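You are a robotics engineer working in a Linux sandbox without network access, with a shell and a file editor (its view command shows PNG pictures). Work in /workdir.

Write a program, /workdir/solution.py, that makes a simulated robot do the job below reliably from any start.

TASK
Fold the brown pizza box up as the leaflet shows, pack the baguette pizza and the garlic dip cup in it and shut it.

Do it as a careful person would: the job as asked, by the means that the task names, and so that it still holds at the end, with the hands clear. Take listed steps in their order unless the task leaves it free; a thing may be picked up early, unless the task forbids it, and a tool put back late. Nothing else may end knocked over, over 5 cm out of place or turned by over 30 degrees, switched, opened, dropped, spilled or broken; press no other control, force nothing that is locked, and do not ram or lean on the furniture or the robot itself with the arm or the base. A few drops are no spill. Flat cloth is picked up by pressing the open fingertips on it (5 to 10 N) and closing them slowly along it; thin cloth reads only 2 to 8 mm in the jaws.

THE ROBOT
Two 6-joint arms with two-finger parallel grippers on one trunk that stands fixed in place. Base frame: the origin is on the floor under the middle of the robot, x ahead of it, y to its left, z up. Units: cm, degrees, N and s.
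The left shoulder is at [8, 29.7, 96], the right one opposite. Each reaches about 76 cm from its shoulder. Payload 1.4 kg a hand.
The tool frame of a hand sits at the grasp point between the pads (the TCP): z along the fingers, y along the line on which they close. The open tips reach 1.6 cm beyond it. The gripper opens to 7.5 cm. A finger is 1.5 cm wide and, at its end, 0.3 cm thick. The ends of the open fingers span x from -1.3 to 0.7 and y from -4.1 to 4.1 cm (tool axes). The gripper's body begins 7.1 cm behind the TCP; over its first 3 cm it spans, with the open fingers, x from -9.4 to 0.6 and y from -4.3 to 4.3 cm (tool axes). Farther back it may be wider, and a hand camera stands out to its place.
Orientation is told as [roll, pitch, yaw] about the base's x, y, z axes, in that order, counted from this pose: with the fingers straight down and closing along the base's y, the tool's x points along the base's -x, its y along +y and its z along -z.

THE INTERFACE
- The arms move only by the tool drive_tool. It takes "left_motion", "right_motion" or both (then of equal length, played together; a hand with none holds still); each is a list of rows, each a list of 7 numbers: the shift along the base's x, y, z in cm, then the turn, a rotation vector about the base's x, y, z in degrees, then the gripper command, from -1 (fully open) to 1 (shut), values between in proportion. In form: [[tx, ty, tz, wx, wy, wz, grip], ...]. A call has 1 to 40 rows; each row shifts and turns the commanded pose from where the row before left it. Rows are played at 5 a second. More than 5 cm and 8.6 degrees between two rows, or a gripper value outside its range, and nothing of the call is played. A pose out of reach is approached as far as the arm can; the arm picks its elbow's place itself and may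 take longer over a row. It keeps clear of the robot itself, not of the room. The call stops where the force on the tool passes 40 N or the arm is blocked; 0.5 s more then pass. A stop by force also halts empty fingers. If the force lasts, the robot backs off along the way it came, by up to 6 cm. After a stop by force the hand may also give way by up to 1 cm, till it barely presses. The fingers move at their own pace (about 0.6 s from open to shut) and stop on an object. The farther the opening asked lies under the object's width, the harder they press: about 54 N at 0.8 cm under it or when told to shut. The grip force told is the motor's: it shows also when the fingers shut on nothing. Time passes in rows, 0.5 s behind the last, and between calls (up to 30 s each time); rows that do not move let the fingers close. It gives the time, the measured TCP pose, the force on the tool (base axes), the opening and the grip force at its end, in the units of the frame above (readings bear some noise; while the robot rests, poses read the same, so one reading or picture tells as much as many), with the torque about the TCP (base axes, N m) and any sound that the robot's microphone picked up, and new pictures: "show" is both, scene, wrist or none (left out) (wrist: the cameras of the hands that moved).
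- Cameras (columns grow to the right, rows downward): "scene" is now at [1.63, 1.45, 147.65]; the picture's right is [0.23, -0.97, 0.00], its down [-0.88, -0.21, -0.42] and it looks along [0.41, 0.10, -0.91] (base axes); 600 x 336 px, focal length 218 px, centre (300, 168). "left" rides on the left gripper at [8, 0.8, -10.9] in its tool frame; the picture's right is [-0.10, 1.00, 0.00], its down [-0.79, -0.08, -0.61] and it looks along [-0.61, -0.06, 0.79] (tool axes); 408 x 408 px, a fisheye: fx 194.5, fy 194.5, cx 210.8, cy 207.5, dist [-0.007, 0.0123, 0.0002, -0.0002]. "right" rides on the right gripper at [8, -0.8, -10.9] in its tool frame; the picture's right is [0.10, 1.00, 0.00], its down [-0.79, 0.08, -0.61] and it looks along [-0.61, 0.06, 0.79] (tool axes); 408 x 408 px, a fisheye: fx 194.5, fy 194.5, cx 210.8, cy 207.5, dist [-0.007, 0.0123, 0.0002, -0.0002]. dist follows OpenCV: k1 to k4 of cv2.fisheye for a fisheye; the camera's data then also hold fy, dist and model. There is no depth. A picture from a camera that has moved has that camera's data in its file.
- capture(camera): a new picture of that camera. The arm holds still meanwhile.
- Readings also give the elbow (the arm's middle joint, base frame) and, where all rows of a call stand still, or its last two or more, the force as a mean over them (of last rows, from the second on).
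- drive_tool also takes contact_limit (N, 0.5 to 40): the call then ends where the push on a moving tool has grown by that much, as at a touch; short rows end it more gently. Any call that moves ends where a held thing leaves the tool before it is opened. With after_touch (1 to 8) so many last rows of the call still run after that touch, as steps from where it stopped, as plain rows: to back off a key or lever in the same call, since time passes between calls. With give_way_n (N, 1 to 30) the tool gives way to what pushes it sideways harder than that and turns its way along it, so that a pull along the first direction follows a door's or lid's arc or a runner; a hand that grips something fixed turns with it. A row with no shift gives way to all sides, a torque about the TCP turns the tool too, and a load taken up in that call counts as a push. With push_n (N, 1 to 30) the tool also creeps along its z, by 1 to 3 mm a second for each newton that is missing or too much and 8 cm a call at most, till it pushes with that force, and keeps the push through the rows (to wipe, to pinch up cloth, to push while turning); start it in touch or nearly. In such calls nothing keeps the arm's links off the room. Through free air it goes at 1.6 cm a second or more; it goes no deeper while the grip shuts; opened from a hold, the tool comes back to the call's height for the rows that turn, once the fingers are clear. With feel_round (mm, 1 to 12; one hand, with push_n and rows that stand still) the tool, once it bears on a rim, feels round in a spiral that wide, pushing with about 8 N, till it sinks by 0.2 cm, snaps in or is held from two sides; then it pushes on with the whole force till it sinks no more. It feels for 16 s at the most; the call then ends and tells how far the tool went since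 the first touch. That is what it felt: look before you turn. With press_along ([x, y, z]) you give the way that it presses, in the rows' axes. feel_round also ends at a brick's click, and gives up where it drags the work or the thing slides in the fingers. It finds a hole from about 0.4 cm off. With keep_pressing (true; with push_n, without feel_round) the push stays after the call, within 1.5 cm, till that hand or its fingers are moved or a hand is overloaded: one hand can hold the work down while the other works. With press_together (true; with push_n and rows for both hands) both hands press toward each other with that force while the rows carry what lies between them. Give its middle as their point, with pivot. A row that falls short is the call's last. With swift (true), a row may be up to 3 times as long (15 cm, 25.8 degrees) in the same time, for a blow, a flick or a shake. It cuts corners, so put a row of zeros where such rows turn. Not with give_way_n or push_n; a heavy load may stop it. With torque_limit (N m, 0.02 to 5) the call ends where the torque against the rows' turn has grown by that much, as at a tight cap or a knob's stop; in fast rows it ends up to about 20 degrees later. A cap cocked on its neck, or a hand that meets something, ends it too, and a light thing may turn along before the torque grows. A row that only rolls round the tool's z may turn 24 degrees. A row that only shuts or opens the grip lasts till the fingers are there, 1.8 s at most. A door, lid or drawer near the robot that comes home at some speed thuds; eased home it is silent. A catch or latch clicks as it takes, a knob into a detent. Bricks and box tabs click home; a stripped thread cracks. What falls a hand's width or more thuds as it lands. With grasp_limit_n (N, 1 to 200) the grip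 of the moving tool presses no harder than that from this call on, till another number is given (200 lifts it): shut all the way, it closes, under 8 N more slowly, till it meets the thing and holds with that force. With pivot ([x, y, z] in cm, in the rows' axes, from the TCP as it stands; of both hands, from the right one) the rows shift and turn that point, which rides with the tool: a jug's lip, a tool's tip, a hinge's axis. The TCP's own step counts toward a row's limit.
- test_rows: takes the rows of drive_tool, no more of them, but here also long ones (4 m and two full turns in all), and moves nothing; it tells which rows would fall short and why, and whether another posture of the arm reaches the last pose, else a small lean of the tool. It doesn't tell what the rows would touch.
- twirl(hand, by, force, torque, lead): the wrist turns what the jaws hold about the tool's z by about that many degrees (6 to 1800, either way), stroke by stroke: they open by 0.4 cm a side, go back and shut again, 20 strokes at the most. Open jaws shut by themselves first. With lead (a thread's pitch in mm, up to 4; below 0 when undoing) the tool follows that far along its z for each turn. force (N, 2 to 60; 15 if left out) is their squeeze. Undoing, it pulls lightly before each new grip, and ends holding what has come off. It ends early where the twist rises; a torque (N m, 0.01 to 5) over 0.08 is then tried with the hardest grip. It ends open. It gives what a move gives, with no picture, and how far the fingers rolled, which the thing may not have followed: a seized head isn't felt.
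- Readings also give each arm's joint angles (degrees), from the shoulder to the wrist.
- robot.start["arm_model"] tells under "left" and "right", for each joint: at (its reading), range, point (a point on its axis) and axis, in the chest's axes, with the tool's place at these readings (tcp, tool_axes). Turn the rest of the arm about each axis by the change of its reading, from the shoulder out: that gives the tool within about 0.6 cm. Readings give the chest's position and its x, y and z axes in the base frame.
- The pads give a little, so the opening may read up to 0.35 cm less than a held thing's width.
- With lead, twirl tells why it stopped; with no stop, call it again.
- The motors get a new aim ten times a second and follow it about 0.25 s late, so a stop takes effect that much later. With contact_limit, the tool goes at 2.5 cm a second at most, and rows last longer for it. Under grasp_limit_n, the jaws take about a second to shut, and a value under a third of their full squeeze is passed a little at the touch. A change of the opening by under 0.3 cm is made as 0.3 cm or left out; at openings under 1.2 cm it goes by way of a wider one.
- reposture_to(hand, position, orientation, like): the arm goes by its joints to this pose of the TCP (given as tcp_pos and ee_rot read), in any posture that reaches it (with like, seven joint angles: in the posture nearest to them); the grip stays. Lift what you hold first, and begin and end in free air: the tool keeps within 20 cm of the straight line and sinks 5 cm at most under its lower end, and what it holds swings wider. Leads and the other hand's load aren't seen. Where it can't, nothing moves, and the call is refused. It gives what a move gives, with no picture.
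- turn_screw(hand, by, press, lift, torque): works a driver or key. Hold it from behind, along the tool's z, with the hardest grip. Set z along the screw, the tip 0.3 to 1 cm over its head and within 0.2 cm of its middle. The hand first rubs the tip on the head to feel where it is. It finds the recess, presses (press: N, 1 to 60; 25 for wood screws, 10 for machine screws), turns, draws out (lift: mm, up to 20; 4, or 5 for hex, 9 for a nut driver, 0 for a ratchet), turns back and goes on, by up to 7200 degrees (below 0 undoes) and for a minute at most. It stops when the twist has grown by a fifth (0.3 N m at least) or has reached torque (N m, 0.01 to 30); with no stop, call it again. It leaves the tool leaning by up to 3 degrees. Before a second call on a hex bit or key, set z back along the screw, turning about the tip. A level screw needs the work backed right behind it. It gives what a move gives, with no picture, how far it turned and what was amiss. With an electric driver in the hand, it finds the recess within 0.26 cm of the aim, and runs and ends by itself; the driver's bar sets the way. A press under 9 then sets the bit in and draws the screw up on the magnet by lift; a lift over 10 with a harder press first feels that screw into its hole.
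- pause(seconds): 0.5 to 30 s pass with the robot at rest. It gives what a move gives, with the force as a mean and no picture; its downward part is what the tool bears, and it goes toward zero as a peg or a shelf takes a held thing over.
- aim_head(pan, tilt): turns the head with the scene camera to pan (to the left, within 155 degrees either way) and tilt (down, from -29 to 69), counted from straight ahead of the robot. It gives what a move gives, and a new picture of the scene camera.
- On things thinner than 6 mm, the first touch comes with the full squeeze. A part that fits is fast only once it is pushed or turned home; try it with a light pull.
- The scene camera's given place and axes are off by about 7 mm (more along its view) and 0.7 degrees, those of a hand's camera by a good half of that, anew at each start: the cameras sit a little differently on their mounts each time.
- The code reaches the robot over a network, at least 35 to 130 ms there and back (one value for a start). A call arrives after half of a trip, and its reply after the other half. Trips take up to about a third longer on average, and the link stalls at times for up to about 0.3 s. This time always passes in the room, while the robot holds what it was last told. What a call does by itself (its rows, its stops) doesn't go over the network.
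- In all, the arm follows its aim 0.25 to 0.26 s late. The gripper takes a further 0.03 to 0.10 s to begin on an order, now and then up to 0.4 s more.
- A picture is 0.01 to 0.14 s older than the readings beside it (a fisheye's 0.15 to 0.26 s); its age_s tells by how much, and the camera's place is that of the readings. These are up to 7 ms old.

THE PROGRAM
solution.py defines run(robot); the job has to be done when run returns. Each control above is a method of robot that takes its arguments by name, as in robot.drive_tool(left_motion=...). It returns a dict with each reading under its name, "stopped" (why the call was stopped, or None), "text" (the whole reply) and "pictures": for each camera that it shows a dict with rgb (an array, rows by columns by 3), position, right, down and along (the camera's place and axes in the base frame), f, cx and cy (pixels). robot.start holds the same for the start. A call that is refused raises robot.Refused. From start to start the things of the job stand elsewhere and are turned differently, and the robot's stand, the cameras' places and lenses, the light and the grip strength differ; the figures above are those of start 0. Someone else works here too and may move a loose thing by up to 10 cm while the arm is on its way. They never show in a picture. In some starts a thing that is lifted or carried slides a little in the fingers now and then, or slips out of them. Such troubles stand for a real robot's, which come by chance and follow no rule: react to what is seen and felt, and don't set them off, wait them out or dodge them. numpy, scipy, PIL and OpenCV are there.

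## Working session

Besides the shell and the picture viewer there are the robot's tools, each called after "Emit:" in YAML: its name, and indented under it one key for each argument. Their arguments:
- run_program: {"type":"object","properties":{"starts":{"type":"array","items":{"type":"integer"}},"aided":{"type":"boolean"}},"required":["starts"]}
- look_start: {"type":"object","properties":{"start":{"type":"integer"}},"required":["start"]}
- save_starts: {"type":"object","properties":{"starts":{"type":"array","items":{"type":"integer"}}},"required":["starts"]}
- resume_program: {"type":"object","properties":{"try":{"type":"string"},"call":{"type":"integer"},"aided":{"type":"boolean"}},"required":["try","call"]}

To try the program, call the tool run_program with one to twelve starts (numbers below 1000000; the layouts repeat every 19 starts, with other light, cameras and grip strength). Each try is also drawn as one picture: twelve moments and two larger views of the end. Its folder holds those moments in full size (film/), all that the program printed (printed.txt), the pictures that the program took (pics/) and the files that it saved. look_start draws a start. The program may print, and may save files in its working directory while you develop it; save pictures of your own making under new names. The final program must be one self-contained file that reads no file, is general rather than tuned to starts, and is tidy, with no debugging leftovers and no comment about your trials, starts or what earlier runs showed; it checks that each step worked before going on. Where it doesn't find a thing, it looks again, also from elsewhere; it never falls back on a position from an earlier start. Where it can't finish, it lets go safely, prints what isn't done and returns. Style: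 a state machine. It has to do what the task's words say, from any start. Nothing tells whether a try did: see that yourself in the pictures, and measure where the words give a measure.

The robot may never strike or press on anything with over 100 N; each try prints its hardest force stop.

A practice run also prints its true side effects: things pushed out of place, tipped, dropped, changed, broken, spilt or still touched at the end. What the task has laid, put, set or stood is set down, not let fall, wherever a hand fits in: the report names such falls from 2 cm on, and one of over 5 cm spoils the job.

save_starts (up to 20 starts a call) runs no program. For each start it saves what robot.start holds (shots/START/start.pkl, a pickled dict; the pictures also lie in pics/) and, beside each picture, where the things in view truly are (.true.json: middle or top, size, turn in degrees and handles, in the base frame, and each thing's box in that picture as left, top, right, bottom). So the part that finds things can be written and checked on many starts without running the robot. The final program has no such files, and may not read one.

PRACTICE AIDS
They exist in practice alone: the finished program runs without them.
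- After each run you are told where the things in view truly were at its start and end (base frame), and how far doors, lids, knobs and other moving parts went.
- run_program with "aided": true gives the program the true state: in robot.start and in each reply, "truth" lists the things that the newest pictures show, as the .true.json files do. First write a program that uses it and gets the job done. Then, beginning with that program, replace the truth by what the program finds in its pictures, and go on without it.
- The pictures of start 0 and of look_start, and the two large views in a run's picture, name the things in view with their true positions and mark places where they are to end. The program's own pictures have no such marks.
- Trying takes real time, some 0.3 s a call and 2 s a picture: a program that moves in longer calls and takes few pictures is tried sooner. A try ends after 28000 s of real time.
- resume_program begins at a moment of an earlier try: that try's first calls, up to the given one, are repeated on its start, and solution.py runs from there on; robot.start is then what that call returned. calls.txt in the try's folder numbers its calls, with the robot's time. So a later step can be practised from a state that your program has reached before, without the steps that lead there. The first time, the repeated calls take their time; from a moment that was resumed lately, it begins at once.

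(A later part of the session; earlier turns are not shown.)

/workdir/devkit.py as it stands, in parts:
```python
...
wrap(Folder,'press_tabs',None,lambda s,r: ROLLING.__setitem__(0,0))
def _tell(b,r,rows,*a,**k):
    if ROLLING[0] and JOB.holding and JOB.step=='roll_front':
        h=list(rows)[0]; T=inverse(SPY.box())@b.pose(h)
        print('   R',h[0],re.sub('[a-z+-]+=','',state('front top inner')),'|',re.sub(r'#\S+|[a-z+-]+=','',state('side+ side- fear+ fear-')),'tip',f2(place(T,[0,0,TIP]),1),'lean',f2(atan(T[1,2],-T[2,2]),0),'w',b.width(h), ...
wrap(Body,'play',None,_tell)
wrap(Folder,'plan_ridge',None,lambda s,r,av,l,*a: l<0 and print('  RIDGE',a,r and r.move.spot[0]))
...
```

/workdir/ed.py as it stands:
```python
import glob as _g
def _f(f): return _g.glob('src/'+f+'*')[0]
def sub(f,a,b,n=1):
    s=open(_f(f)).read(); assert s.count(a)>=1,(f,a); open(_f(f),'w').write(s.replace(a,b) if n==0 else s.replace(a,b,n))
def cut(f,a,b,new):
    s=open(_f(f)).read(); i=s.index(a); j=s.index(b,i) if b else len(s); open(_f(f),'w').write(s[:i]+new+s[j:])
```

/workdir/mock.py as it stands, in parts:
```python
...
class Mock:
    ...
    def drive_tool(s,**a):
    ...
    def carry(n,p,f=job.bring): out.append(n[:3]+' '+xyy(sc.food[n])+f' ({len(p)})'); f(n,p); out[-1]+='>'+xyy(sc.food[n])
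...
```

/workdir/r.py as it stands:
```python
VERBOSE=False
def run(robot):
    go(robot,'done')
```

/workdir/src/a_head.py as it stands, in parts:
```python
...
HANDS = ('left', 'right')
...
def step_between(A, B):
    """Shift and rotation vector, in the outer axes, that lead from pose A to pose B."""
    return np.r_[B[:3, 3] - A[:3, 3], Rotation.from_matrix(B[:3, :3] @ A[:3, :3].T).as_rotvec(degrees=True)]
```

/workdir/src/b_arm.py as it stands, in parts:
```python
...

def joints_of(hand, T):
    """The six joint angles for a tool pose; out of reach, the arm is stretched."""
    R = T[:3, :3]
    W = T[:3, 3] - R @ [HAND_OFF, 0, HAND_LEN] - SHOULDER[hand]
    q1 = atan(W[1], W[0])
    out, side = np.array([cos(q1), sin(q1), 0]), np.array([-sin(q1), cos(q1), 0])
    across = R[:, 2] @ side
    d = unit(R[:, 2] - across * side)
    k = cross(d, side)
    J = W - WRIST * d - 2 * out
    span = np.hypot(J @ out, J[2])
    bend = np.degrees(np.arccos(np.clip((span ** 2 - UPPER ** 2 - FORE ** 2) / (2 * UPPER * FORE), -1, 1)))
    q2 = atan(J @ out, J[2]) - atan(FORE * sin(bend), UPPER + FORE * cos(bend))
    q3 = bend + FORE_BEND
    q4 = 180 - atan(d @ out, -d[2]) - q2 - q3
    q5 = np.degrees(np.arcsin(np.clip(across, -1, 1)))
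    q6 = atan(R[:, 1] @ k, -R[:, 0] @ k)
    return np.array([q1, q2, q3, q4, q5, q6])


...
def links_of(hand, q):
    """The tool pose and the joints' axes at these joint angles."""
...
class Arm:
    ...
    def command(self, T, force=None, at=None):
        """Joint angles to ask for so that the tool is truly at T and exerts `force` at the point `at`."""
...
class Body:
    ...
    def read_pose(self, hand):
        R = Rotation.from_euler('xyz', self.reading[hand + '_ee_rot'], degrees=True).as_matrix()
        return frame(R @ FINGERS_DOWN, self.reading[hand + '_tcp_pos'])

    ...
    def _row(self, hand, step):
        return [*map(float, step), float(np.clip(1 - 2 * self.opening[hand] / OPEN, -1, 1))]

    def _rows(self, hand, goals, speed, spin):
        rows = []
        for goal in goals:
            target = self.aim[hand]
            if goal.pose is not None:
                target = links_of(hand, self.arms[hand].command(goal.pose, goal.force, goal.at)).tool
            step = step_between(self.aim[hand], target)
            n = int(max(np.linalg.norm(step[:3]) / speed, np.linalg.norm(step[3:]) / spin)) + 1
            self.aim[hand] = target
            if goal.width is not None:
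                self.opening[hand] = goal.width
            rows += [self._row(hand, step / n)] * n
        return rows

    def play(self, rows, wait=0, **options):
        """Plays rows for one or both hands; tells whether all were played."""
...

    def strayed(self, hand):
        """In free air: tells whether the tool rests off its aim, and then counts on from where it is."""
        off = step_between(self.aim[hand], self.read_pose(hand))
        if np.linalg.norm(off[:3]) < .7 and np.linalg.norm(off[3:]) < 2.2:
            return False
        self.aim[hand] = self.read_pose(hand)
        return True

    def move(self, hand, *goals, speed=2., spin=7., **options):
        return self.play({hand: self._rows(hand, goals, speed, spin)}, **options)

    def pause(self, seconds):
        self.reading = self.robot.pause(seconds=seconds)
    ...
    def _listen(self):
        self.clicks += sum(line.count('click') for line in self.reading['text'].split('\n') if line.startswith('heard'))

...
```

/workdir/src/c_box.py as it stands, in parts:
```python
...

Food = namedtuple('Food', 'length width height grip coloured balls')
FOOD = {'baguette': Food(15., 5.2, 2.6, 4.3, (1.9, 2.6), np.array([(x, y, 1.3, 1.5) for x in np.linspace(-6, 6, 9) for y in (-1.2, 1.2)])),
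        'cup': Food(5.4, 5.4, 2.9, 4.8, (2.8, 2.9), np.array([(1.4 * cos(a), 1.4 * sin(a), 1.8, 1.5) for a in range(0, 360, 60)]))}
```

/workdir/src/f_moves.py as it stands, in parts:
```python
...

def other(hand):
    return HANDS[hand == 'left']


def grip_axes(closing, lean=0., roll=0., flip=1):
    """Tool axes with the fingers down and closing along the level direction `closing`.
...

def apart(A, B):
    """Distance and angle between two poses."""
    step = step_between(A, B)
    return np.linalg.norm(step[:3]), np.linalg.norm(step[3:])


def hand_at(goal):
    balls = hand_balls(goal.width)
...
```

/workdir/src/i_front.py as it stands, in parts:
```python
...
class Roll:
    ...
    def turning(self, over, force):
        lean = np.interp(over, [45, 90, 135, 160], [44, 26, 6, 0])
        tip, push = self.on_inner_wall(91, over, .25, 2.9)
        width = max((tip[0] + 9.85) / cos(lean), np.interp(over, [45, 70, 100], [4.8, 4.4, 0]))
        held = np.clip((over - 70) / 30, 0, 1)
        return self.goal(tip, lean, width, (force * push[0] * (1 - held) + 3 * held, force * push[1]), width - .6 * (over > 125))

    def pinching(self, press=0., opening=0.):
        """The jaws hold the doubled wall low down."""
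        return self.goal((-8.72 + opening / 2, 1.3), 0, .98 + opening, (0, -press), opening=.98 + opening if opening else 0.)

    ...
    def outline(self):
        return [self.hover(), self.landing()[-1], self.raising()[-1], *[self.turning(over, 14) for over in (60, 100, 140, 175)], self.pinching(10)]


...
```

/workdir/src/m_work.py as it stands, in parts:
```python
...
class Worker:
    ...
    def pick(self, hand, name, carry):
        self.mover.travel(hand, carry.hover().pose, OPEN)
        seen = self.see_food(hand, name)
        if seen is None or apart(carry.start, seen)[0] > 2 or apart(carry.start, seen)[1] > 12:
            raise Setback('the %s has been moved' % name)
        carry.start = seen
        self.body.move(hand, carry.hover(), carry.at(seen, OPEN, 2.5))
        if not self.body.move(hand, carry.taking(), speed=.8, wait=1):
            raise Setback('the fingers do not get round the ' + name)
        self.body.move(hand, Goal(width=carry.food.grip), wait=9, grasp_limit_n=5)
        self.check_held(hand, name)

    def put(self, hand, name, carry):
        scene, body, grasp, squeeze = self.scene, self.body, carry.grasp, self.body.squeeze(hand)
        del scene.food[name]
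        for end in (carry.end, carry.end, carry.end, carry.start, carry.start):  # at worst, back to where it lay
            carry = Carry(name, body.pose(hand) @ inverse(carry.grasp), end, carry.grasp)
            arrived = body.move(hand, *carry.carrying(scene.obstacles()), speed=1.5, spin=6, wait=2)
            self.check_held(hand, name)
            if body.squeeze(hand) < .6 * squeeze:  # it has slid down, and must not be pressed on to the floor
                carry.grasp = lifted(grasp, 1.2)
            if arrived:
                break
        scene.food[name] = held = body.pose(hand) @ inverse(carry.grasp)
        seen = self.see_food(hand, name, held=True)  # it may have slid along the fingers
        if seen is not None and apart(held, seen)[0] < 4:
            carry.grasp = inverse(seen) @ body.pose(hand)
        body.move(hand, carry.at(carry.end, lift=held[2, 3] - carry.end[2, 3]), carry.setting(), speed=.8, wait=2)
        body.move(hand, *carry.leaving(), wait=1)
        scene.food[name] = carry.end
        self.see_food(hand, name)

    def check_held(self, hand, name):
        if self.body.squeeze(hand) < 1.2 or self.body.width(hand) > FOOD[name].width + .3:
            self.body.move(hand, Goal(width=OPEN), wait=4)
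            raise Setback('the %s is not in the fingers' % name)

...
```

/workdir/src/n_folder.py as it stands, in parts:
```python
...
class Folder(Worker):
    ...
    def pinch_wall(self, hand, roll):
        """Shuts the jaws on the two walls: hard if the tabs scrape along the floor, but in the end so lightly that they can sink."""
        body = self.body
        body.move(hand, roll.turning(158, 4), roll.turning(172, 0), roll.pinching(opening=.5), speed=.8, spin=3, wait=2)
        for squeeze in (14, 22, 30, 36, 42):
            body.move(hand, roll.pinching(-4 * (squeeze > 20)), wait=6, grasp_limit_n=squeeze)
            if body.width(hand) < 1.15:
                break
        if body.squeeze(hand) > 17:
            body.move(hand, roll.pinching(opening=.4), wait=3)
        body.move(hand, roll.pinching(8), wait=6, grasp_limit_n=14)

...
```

```bash
cd /workdir; ls runs/076_start27 | grep -v shot_ | head -20; sed -n '299,304p' runs/076_start27/calls.txt | cut -c1-300; awk '/=== roll_front/,/=== crease_lid/' runs/076_start27/log.txt | grep -vE " see " | cut -c1-130 | sed -n '7,45p'
```

```text
calls.txt
film
film.png
log.txt
pics
printed.txt
solution.py
state_183.pkl
state_23.pkl
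state_264.pkl
state_320.pkl
state_39.pkl
state_527.pkl
state_565.pkl
state_596.pkl
state_614.pkl
299 741.3 s drive_tool
300 743.3 s drive_tool
301 745.7 s drive_tool
302 747.3 s drive_tool
303 749.3 s drive_tool
304 751.5 s drive_tool
  -> #284 top=11
   R l #292 -0 11 2 |  88 88 84 84 tip -1.9 3.4 1.3 lean -20 w 1.79 0.0 F 2 -0 -1 c 0
   R l #293 0 11 2 |  88 88 84 84 tip -2.2 3.4 0.1 lean -20 w 0.0 0.1 F 0 4 25 c 0
   R r #294 0 11 2 |  88 88 84 84 tip -2.6 -20.5 6.7 lean 45 w 0.0 36.0 F 0 0 0 c 0
   R r #296 0 11 2 |  88 88 84 84 tip -2.7 -20.4 1.0 lean 45 w 0.0 35.8 F -1 0 1 c 0
   R r #297 -0 11 3 |  88 88 84 84 tip -2.8 -18.4 0.2 lean 46 w 0.0 35.9 F -1 -7 4 c 0
   R r #298 91 26 10 |  86 86 90 90 tip -3.3 -9.9 5.2 lean 45 w 4.64 0.1 F -1 -3 2 c 0
   R r #299 91 50 14 |  87 86 91 92 tip -3.3 -9.1 4.5 lean 37 w 4.64 0.2 F -0 -4 5 c 0
   R r #300 91 90 14 |  89 89 93 94 tip -3.2 -8.8 3.1 lean 28 w 4.35 1.0 F 0 -2 5 c 0
  #301 ! stopped in row 8 (right hand): the held thing left the tool; the commanded pose is now the measured one
   R r #301 91 98 38 |  90 91 92 92 tip -3.4 -8.2 2.3 lean 11 w 2.88 5.1 F 1 1 -1 c 0
  #302 box moved 0.3 1.8 2.0
   R r #302 90 98 57 |  90 91 90 91 tip -3.6 -8.6 2.1 lean 4 w 1.92 12.1 F -1 -2 3 c 0
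  #303 ! stopped in row 6 (right hand): the held thing left the tool; the commanded pose is now the measured one
   R r #303 88 97 61 |  90 90 90 90 tip -3.5 -8.7 1.8 lean 6 w 1.98 7.0 F 0 0 -1 c 0
   R r #304 88 96 62 |  90 90 90 90 tip -3.7 -8.6 1.3 lean 5 w 2.08 14.6 F -0 -2 3 c 0
   R r #305 88 96 63 |  90 90 90 90 tip -3.7 -8.6 1.3 lean 5 w 2.08 19.5 F -2 -3 4 c 0
  #306 box moved -0.3 -0.8 -1.0
   R r #306 88 91 69 |  90 90 90 90 tip -3.8 -8.4 0.4 lean 3 w 2.37 16.7 F 2 2 3 c 0
   R r #307 89 77 92 |  90 90 90 90 tip -3.6 -8.8 0.9 lean 2 w 1.7 14.1 F 1 2 -0 c 0
   R r #308 89 76 93 |  90 90 90 90 tip -3.6 -8.9 0.9 lean 2 w 1.66 12.4 F -0 1 -0 c 0
   R r #309 90 70 108 |  90 90 90 90 tip -3.6 -9.3 1.2 lean 1 w 1.02 17.7 F 0 0 -2 c 0
   R r #310 90 70 108 |  90 90 90 90 tip -3.6 -9.4 1.0 lean -0 w 1.34 0.1 F -0 -1 -0 c 0
   R r #311 90 71 110 |  90 90 90 90 tip -3.6 -9.2 1.0 lean -0 w 0.9 20.8 F 2 2 8 c 0
   R l #312 90 71 110 |  90 90 90 90 tip -0.7 1.0 10.8 lean -28 w 0.0 0.1 F 0 -0 -1 c 0
  RIDGE (0, 25) 7
  #313 ! left hand out of reach, approached as far as the arm can: row 2 (row 2: the arm would meet the other arm; shor
   R l #313 90 71 110 |  90 90 90 90 tip 1.1 -1.1 15.0 lean -33 w 0.0 0.1 F -1 -0 -0 c 0
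   R l #314 90 71 109 |  90 90 90 90 tip 7.6 -8.2 7.9 lean -14 w 0.0 0.0 F 0 1 -1 c 0
   R l #316 90 71 109 |  90 90 90 90 tip 7.3 -9.4 6.3 lean -14 w 0.0 0.0 F 1 -1 -0 c 0
  #317 ! heard: click, click
   R l #317 90 81 100 |  90 90 90 90 tip 7.1 -9.1 4.5 lean -13 w 0.0 0.1 F -0 0 23 c 2
   R l #319 90 82 99 |  90 90 90 90 tip 7.8 -8.7 8.2 lean -14 w 0.0 0.0 F 5 -2 -1 c 2
=== crease_lid at #320 t=788 #320 
```

```bash
cd /workdir; grep -h " held [lr]" runs/076_start22/log.txt | cut -c1-80 | head -12; cat > e.py <<'E'
exec(open('ed.py').read())
cut('b_arm','''    def _rows(self''','''    def strayed(self''','''    def _rows_to(self, hand, aim, speed, spin):
        step = step_between(self.aim[hand], aim)
        n = int(max(np.linalg.norm(step[:3]) / speed, np.linalg.norm(step[3:]) / spin)) + 1
        self.aim[hand] = aim
        return [self._row(hand, step / n)] * n

    def _play(self, hand, rows, **options):
        """Tells whether all the rows were played."""
        for first in range(0, len(rows), 40):
            self.reading = self.robot.drive_tool(**{hand + '_motion': rows[first:first + 40]}, **options)
            self._listen()
            short = HANDS if self.reading['stopped'] else [hand] * (hand + ' hand out of reach' in self.reading['text'])
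            self.aim.update({each: self.read_pose(each) for each in short})
            if short:
                return False
        return True

    def move(self, hand, *goals, speed=2., spin=7., wait=0, **options):
        """Takes the hand through the goals, and tells whether it got to the last."""
        rows, idle, braced = [], other(hand), self.aim[other(hand)]
        for goal in goals:
            if goal.width is not None:
                self.opening[hand] = goal.width
            aim = self.aim[hand] if goal.pose is None else links_of(hand, self.arms[hand].command(goal.pose, goal.force, goal.at)).tool
            rows += self._rows_to(hand, aim, speed, spin)
        if self._play(hand, rows + [self._row(hand, np.zeros(6))] * wait, **options):
            return True
        if apart(self.aim[idle], braced)[0] > .7:  # a stop slackens the other arm too
            self._play(idle, self._rows_to(idle, braced, 1., 4.))
        return False

''')
sub('b_arm','''    def move(self, hand, *goals, speed=2., spin=7., **options):
        return self.play({hand: self._rows(hand, goals, speed, spin)}, **options)

''','')
sub('b_arm','''        off = step_between(self.aim[hand], self.read_pose(hand))
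        if np.linalg.norm(off[:3]) < .7 and np.linalg.norm(off[3:]) < 2.2:
''','''        shift, spin = apart(self.aim[hand], self.read_pose(hand))
        if shift < .7 and spin < 2.2:
''')
s=open('src/f_moves.py').read()
o='''def other(hand):
    return HANDS[hand == 'left']


'''
a='''def apart(A, B):
    """Distance and angle between two poses."""
    step = step_between(A, B)
    return np.linalg.norm(step[:3]), np.linalg.norm(step[3:])


'''
sub('f_moves',o,''); sub('f_moves',a,'')
open('src/a_head.py','a').write('\n\n'+a.rstrip('\n')+'\n')
sub('b_arm','def joints_of(',o+'def joints_of(')
# pinch
sub('i_front','''    def pinching(self, press=0., opening=0.):
        """The jaws hold the doubled wall low down."""
        return self.goal((-8.72 + opening / 2, 1.3),''','''    def straddling(self):
        """The fingertips are near the floor: only from there can they push tabs on that scrape along it."""
        return self.goal((-6.7, .9), 0, 3.1, (2, -3))

    def pinching(self, press=0., opening=0.):
        """The jaws hold the doubled wall low down."""
        return self.goal((-8.72 + opening / 2, 1.1),''')
sub('i_front','(60, 100, 140, 175)], self.pinching(10)]','(60, 100, 140)], self.straddling(), self.pinching(10)]')
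sub('n_folder','''        body.move(hand, roll.turning(158, 4), roll.turning(172, 0), roll.pinching(opening=.5), speed=.8, spin=3, wait=2)
        for squeeze in (14, 22, 30, 36, 42):
            body.move(hand, roll.pinching(-4 * (squeeze > 20)), wait=6, grasp_limit_n=squeeze)
''','''        if body.width(hand) > 1.6:
            body.move(hand, roll.straddling(), speed=.6, spin=3, wait=4)
        for squeeze in (14, 22, 30, 36, 42):
            body.move(hand, roll.pinching(), speed=.4, spin=3, wait=6, grasp_limit_n=squeeze)
''')
# food
sub('c_box',"'length width height grip coloured balls'","'length width height grip squeeze coloured balls'")
sub('c_box',"Food(15., 5.2, 2.6, 4.3, (1.9, 2.6), ","Food(15., 5.2, 2.6, 4.3, 3., (1.9, 2.6), ")
sub('c_box',"Food(5.4, 5.4, 2.9, 4.8, (2.8, 2.9), ","Food(5.4, 5.4, 2.9, 4.8, 5., (2.8, 2.9), ")
sub('m_work',"wait=9, grasp_limit_n=5)","wait=12, grasp_limit_n=carry.food.squeeze)")
sub('m_work',"""        scene, body, grasp, squeeze = self.scene, self.body, carry.grasp, self.body.squeeze(hand)
""","""        scene, body, grasp = self.scene, self.body, carry.grasp
        width, squeeze = body.width(hand), body.squeeze(hand)
""")
sub('m_work',"if body.squeeze(hand) < .6 * squeeze:  # it has slid down","if body.squeeze(hand) < .6 * squeeze or body.width(hand) < width - .15:  # it has slid down")
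sub('m_work',"self.body.squeeze(hand) < 1.2 or","self.body.squeeze(hand) < .6 or")
E
python3 e.py; grep -n "\.play(" src/*.py; sed -i "s/^wrap(Body,'play',None,_tell)/wrap(Body,'_play',None,_tell)/; s/def _tell(b,r,rows,\*a,\*\*k):/def _tell(b,r,h,*a,**k):/; s/h=list(rows)\[0\]; T=/T=/" devkit.py; ./mk.sh r.py; cat mock2.py | head -20
```

```text
  #744 held left 4.24 1.9 -0.0 0.0 -1.0 true 29.3 -15.5 75.3 -175.0 0.0
  #746 held left 4.26 0.0 0.0 0.0 -1.0 true 31.6 -3.9 75.3 -155.0 0.0
  #759 held left 4.16 1.1 -0.0 -0.0 -1.0 true 31.7 -4.0 75.3 -155.0 0.0
  #772 held left 4.2 0.8 0.0 -0.0 -1.0 true 31.7 -4.1 75.3 -155.0 0.0
  #785 held left 4.12 1.3 -0.0 -0.0 -1.0 true 31.7 -4.0 75.3 -155.0 0.0
  #786 held left 4.12 0.8 -0.0 0.0 -1.0 true 39.1 17.9 80.3 -125.0 0.0
  #800 held right 5.09 6.2 0.5 -0.0 -0.9 true 60.8 -15.0 75.5 -155.0 0.0
  #801 held right 5.09 6.7 0.5 -0.0 -0.9 true 41.3 -15.6 76.7 -155.0 1.0
  #815 held left 5.07 7.0 0.1 -0.5 -0.9 true 42.3 -15.2 75.5 -155.0 0.0
  #816 held left 5.07 7.1 0.2 -0.5 -0.9 true 44.9 14.1 80.2 -144.0 1.0
def patch_mock(job,m,out):
    def expect(spread,f=job.sight.expect,**a):
        if len(a)==1 and list(a)[0][1:4]=='ear': a={k:80 for k in a}; f(1,**{'side'+list(a)[0][-1]:80})
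        f(spread,**a)
    job.sight.expect=expect
    Stroke.gain=lambda s: (6 if s.end<100 and s.bend>70 else max(.6*(s.end-11)-s.bend,0))/.8
    Roll.turned=lambda s,t,w: setattr(s,'o',getattr(s,'o',38)+22) or s.o
    def hold(option,f=job.hold):
        try: return f(option)
        except Setback as e:
            if 'slipped' in str(e): return True
            raise
    job.hold=hold
```

```bash
cd /workdir; ./M done | cut -c1-200
```

```text
0: edge 24.0 -17.5 | slide>40 15 2 | bag 42 -3 174 (273)>56 -7 -150 | roll -5 -15 | bag 56 -7 -150 (16)>39 16 -130 | cup 61 14 0 (1)>45 12 5 [324 calls 1146s cpu 23s]
2: edge 19.5 -18.5 | slide>40 15 2 | bag 30 -2 141 (2)>28 -10 120 | slide>40 17 2 | roll -5 -15 | bag 28 -10 120 (16)>41 18 140 | cup 58 -12 0 (1)>36 13 5 [331 calls 1208s cpu 25s]
4: edge 24.0 -12.5 | slide>40 15 2 | bag 40 -2 18 (13)>56 -9 0 | slide>40 19 -2 | slide>39 21 6 | roll -5 -15 | bag 56 -9 0 (16)>40 19 31 | cup 59 -0 0 (3)>34 25 -21 [335 calls 1191s cpu 29s]
6: edge 25.0 -17.0 | slide>40 17 2 | bag 37 -10 50 (3)>54 -6 60 | slide>41 19 -2 | roll -5 -15 | bag 54 -6 60 (16)>38 20 65 | cup 61 -10 0 (3)>45 15 27 [335 calls 1223s cpu 24s]
8: edge 24.0 -31.0 | slide>40 15 2 | slide>40 13 2 | roll -5 -15 | slide>41 11 2 | bag 55 -25 12 (16)>41 9 21 | cup 60 -8 0 (3)>37 16 -1 [326 calls 1180s cpu 20s]
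10: edge 20.0 -25.0 | slide>40 15 2 | roll -5 -15 | bag 29 -17 166 (16)>39 14 140 | cup 46 -22 0 (1)>44 20 5 [317 calls 1126s cpu 21s]
12: edge 35.0 -16.5 | slide>44 15 2 | bag 47 -7 20 (57)>61 -10 30 | roll -5 -22 | bag 61 -10 30 (16)>43 16 50 | cup 66 3 0 (1)>49 12 65 [323 calls 1175s cpu 21s]
14: edge 29.5 -26.5 | slide>40 17 2 | slide>40 15 -2 | slide>41 17 -2 | roll -5 -15 | slide>41 15 -2 | bag 43 -18 150 (16)>40 15 132 | cup 60 -13 0 (1)>45 19 27 [332 calls 1184s cpu 29s]
16: edge 20.0 -17.0 | slide>40 15 2 | cup 53 -1 0 (29)>30 -11 0 | bag 49 -10 20 (179)>56 -8 30 | slide>40 13 2 | roll -5 -15 | bag 56 -8 30 (16)>39 14 50 | cup 30 -11 0 (1)>45 10 5 [338 calls 1206s cp
18: edge 34.5 -22.5 | slide>43 17 -2 | roll -5 -15 | bag 60 -16 26 (16)>44 16 40 | cup 42 -15 0 (1)>39 22 -5 [322 calls 1162s cpu 20s]
1: edge 31.5 -21.0 | slide>41 15 2 | bag 42 -14 46 (100)>42 -18 0 | roll -5 -22 | bag 42 -18 0 (16)>40 16 50 | cup 69 -14 0 (1)>46 12 35 [325 calls 1151s cpu 23s]
3: edge 20.0 -22.5 | slide>40 17 2 | roll -5 -15 | bag 30 -16 4 (16)>39 18 50 | cup 62 -15 0 (1)>45 14 5 [317 calls 1145s cpu 21s]
5: edge 30.5 -18.0 | slide>40 15 2 | bag 44 -9 141 (18)>56 -13 180 | roll -5 -15 | bag 56 -13 180 (16)>39 16 -130 | cup 65 -6 0 (1)>45 12 35 [326 calls 1147s cpu 22s]
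7: edge 19.0 -16.5 | slide>40 17 2 | bag 38 -2 4 (107)>28 -8 -60 | slide>40 19 2 | roll -5 -15 | bag 28 -8 -60 (16)>41 20 -40 | cup 39 -14 0 (1)>36 15 5 [332 calls 1194s cpu 25s]
9: edge 24.0 -22.0 | slide>40 15 2 | bag 39 -13 162 (58)>38 -17 180 | roll -5 -15 | bag 38 -17 180 (16)>39 16 -130 | cup 61 -10 0 (1)>45 12 35 [325 calls 1165s cpu 23s]
11: edge 24.0 -22.5 | slide>40 15 2 | bag 39 -14 106 (360)>38 -18 180 | roll -5 -15 | bag 38 -18 180 (16)>39 16 -130 | cup 64 -0 0 (1)>45 12 35 [326 calls 1166s cpu 23s]
13: edge 31.0 -22.5 | slide>40 15 2 | bag 40 -16 110 (76)>42 -18 180 | roll -5 -15 | bag 42 -18 180 (16)>39 16 -134 | cup 64 -11 0 (1)>44 11 31 [327 calls 1188s cpu 22s]
15: edge 23.0 -17.0 | slide>39 15 2 | bag 29 -8 39 (21)>56 -12 0 | cup 46 -5 0 (18)>28 -10 0 | slide>37 15 2 | slide>38 19 10 | roll -5 -15 | slide>39 17 10 | bag 56 -12 0 (16)>38 18 52 | cup 28 -10 0
17: edge 23.0 -23.0 | slide>40 15 2 | bag 34 -10 176 (74)>34 -18 180 | slide>38 15 2 | slide>39 19 10 | roll -5 -22 | bag 34 -18 180 (16)>38 20 -122 | cup 60 -12 0 (1)>44 16 13 [337 calls 1204s cpu 30
```

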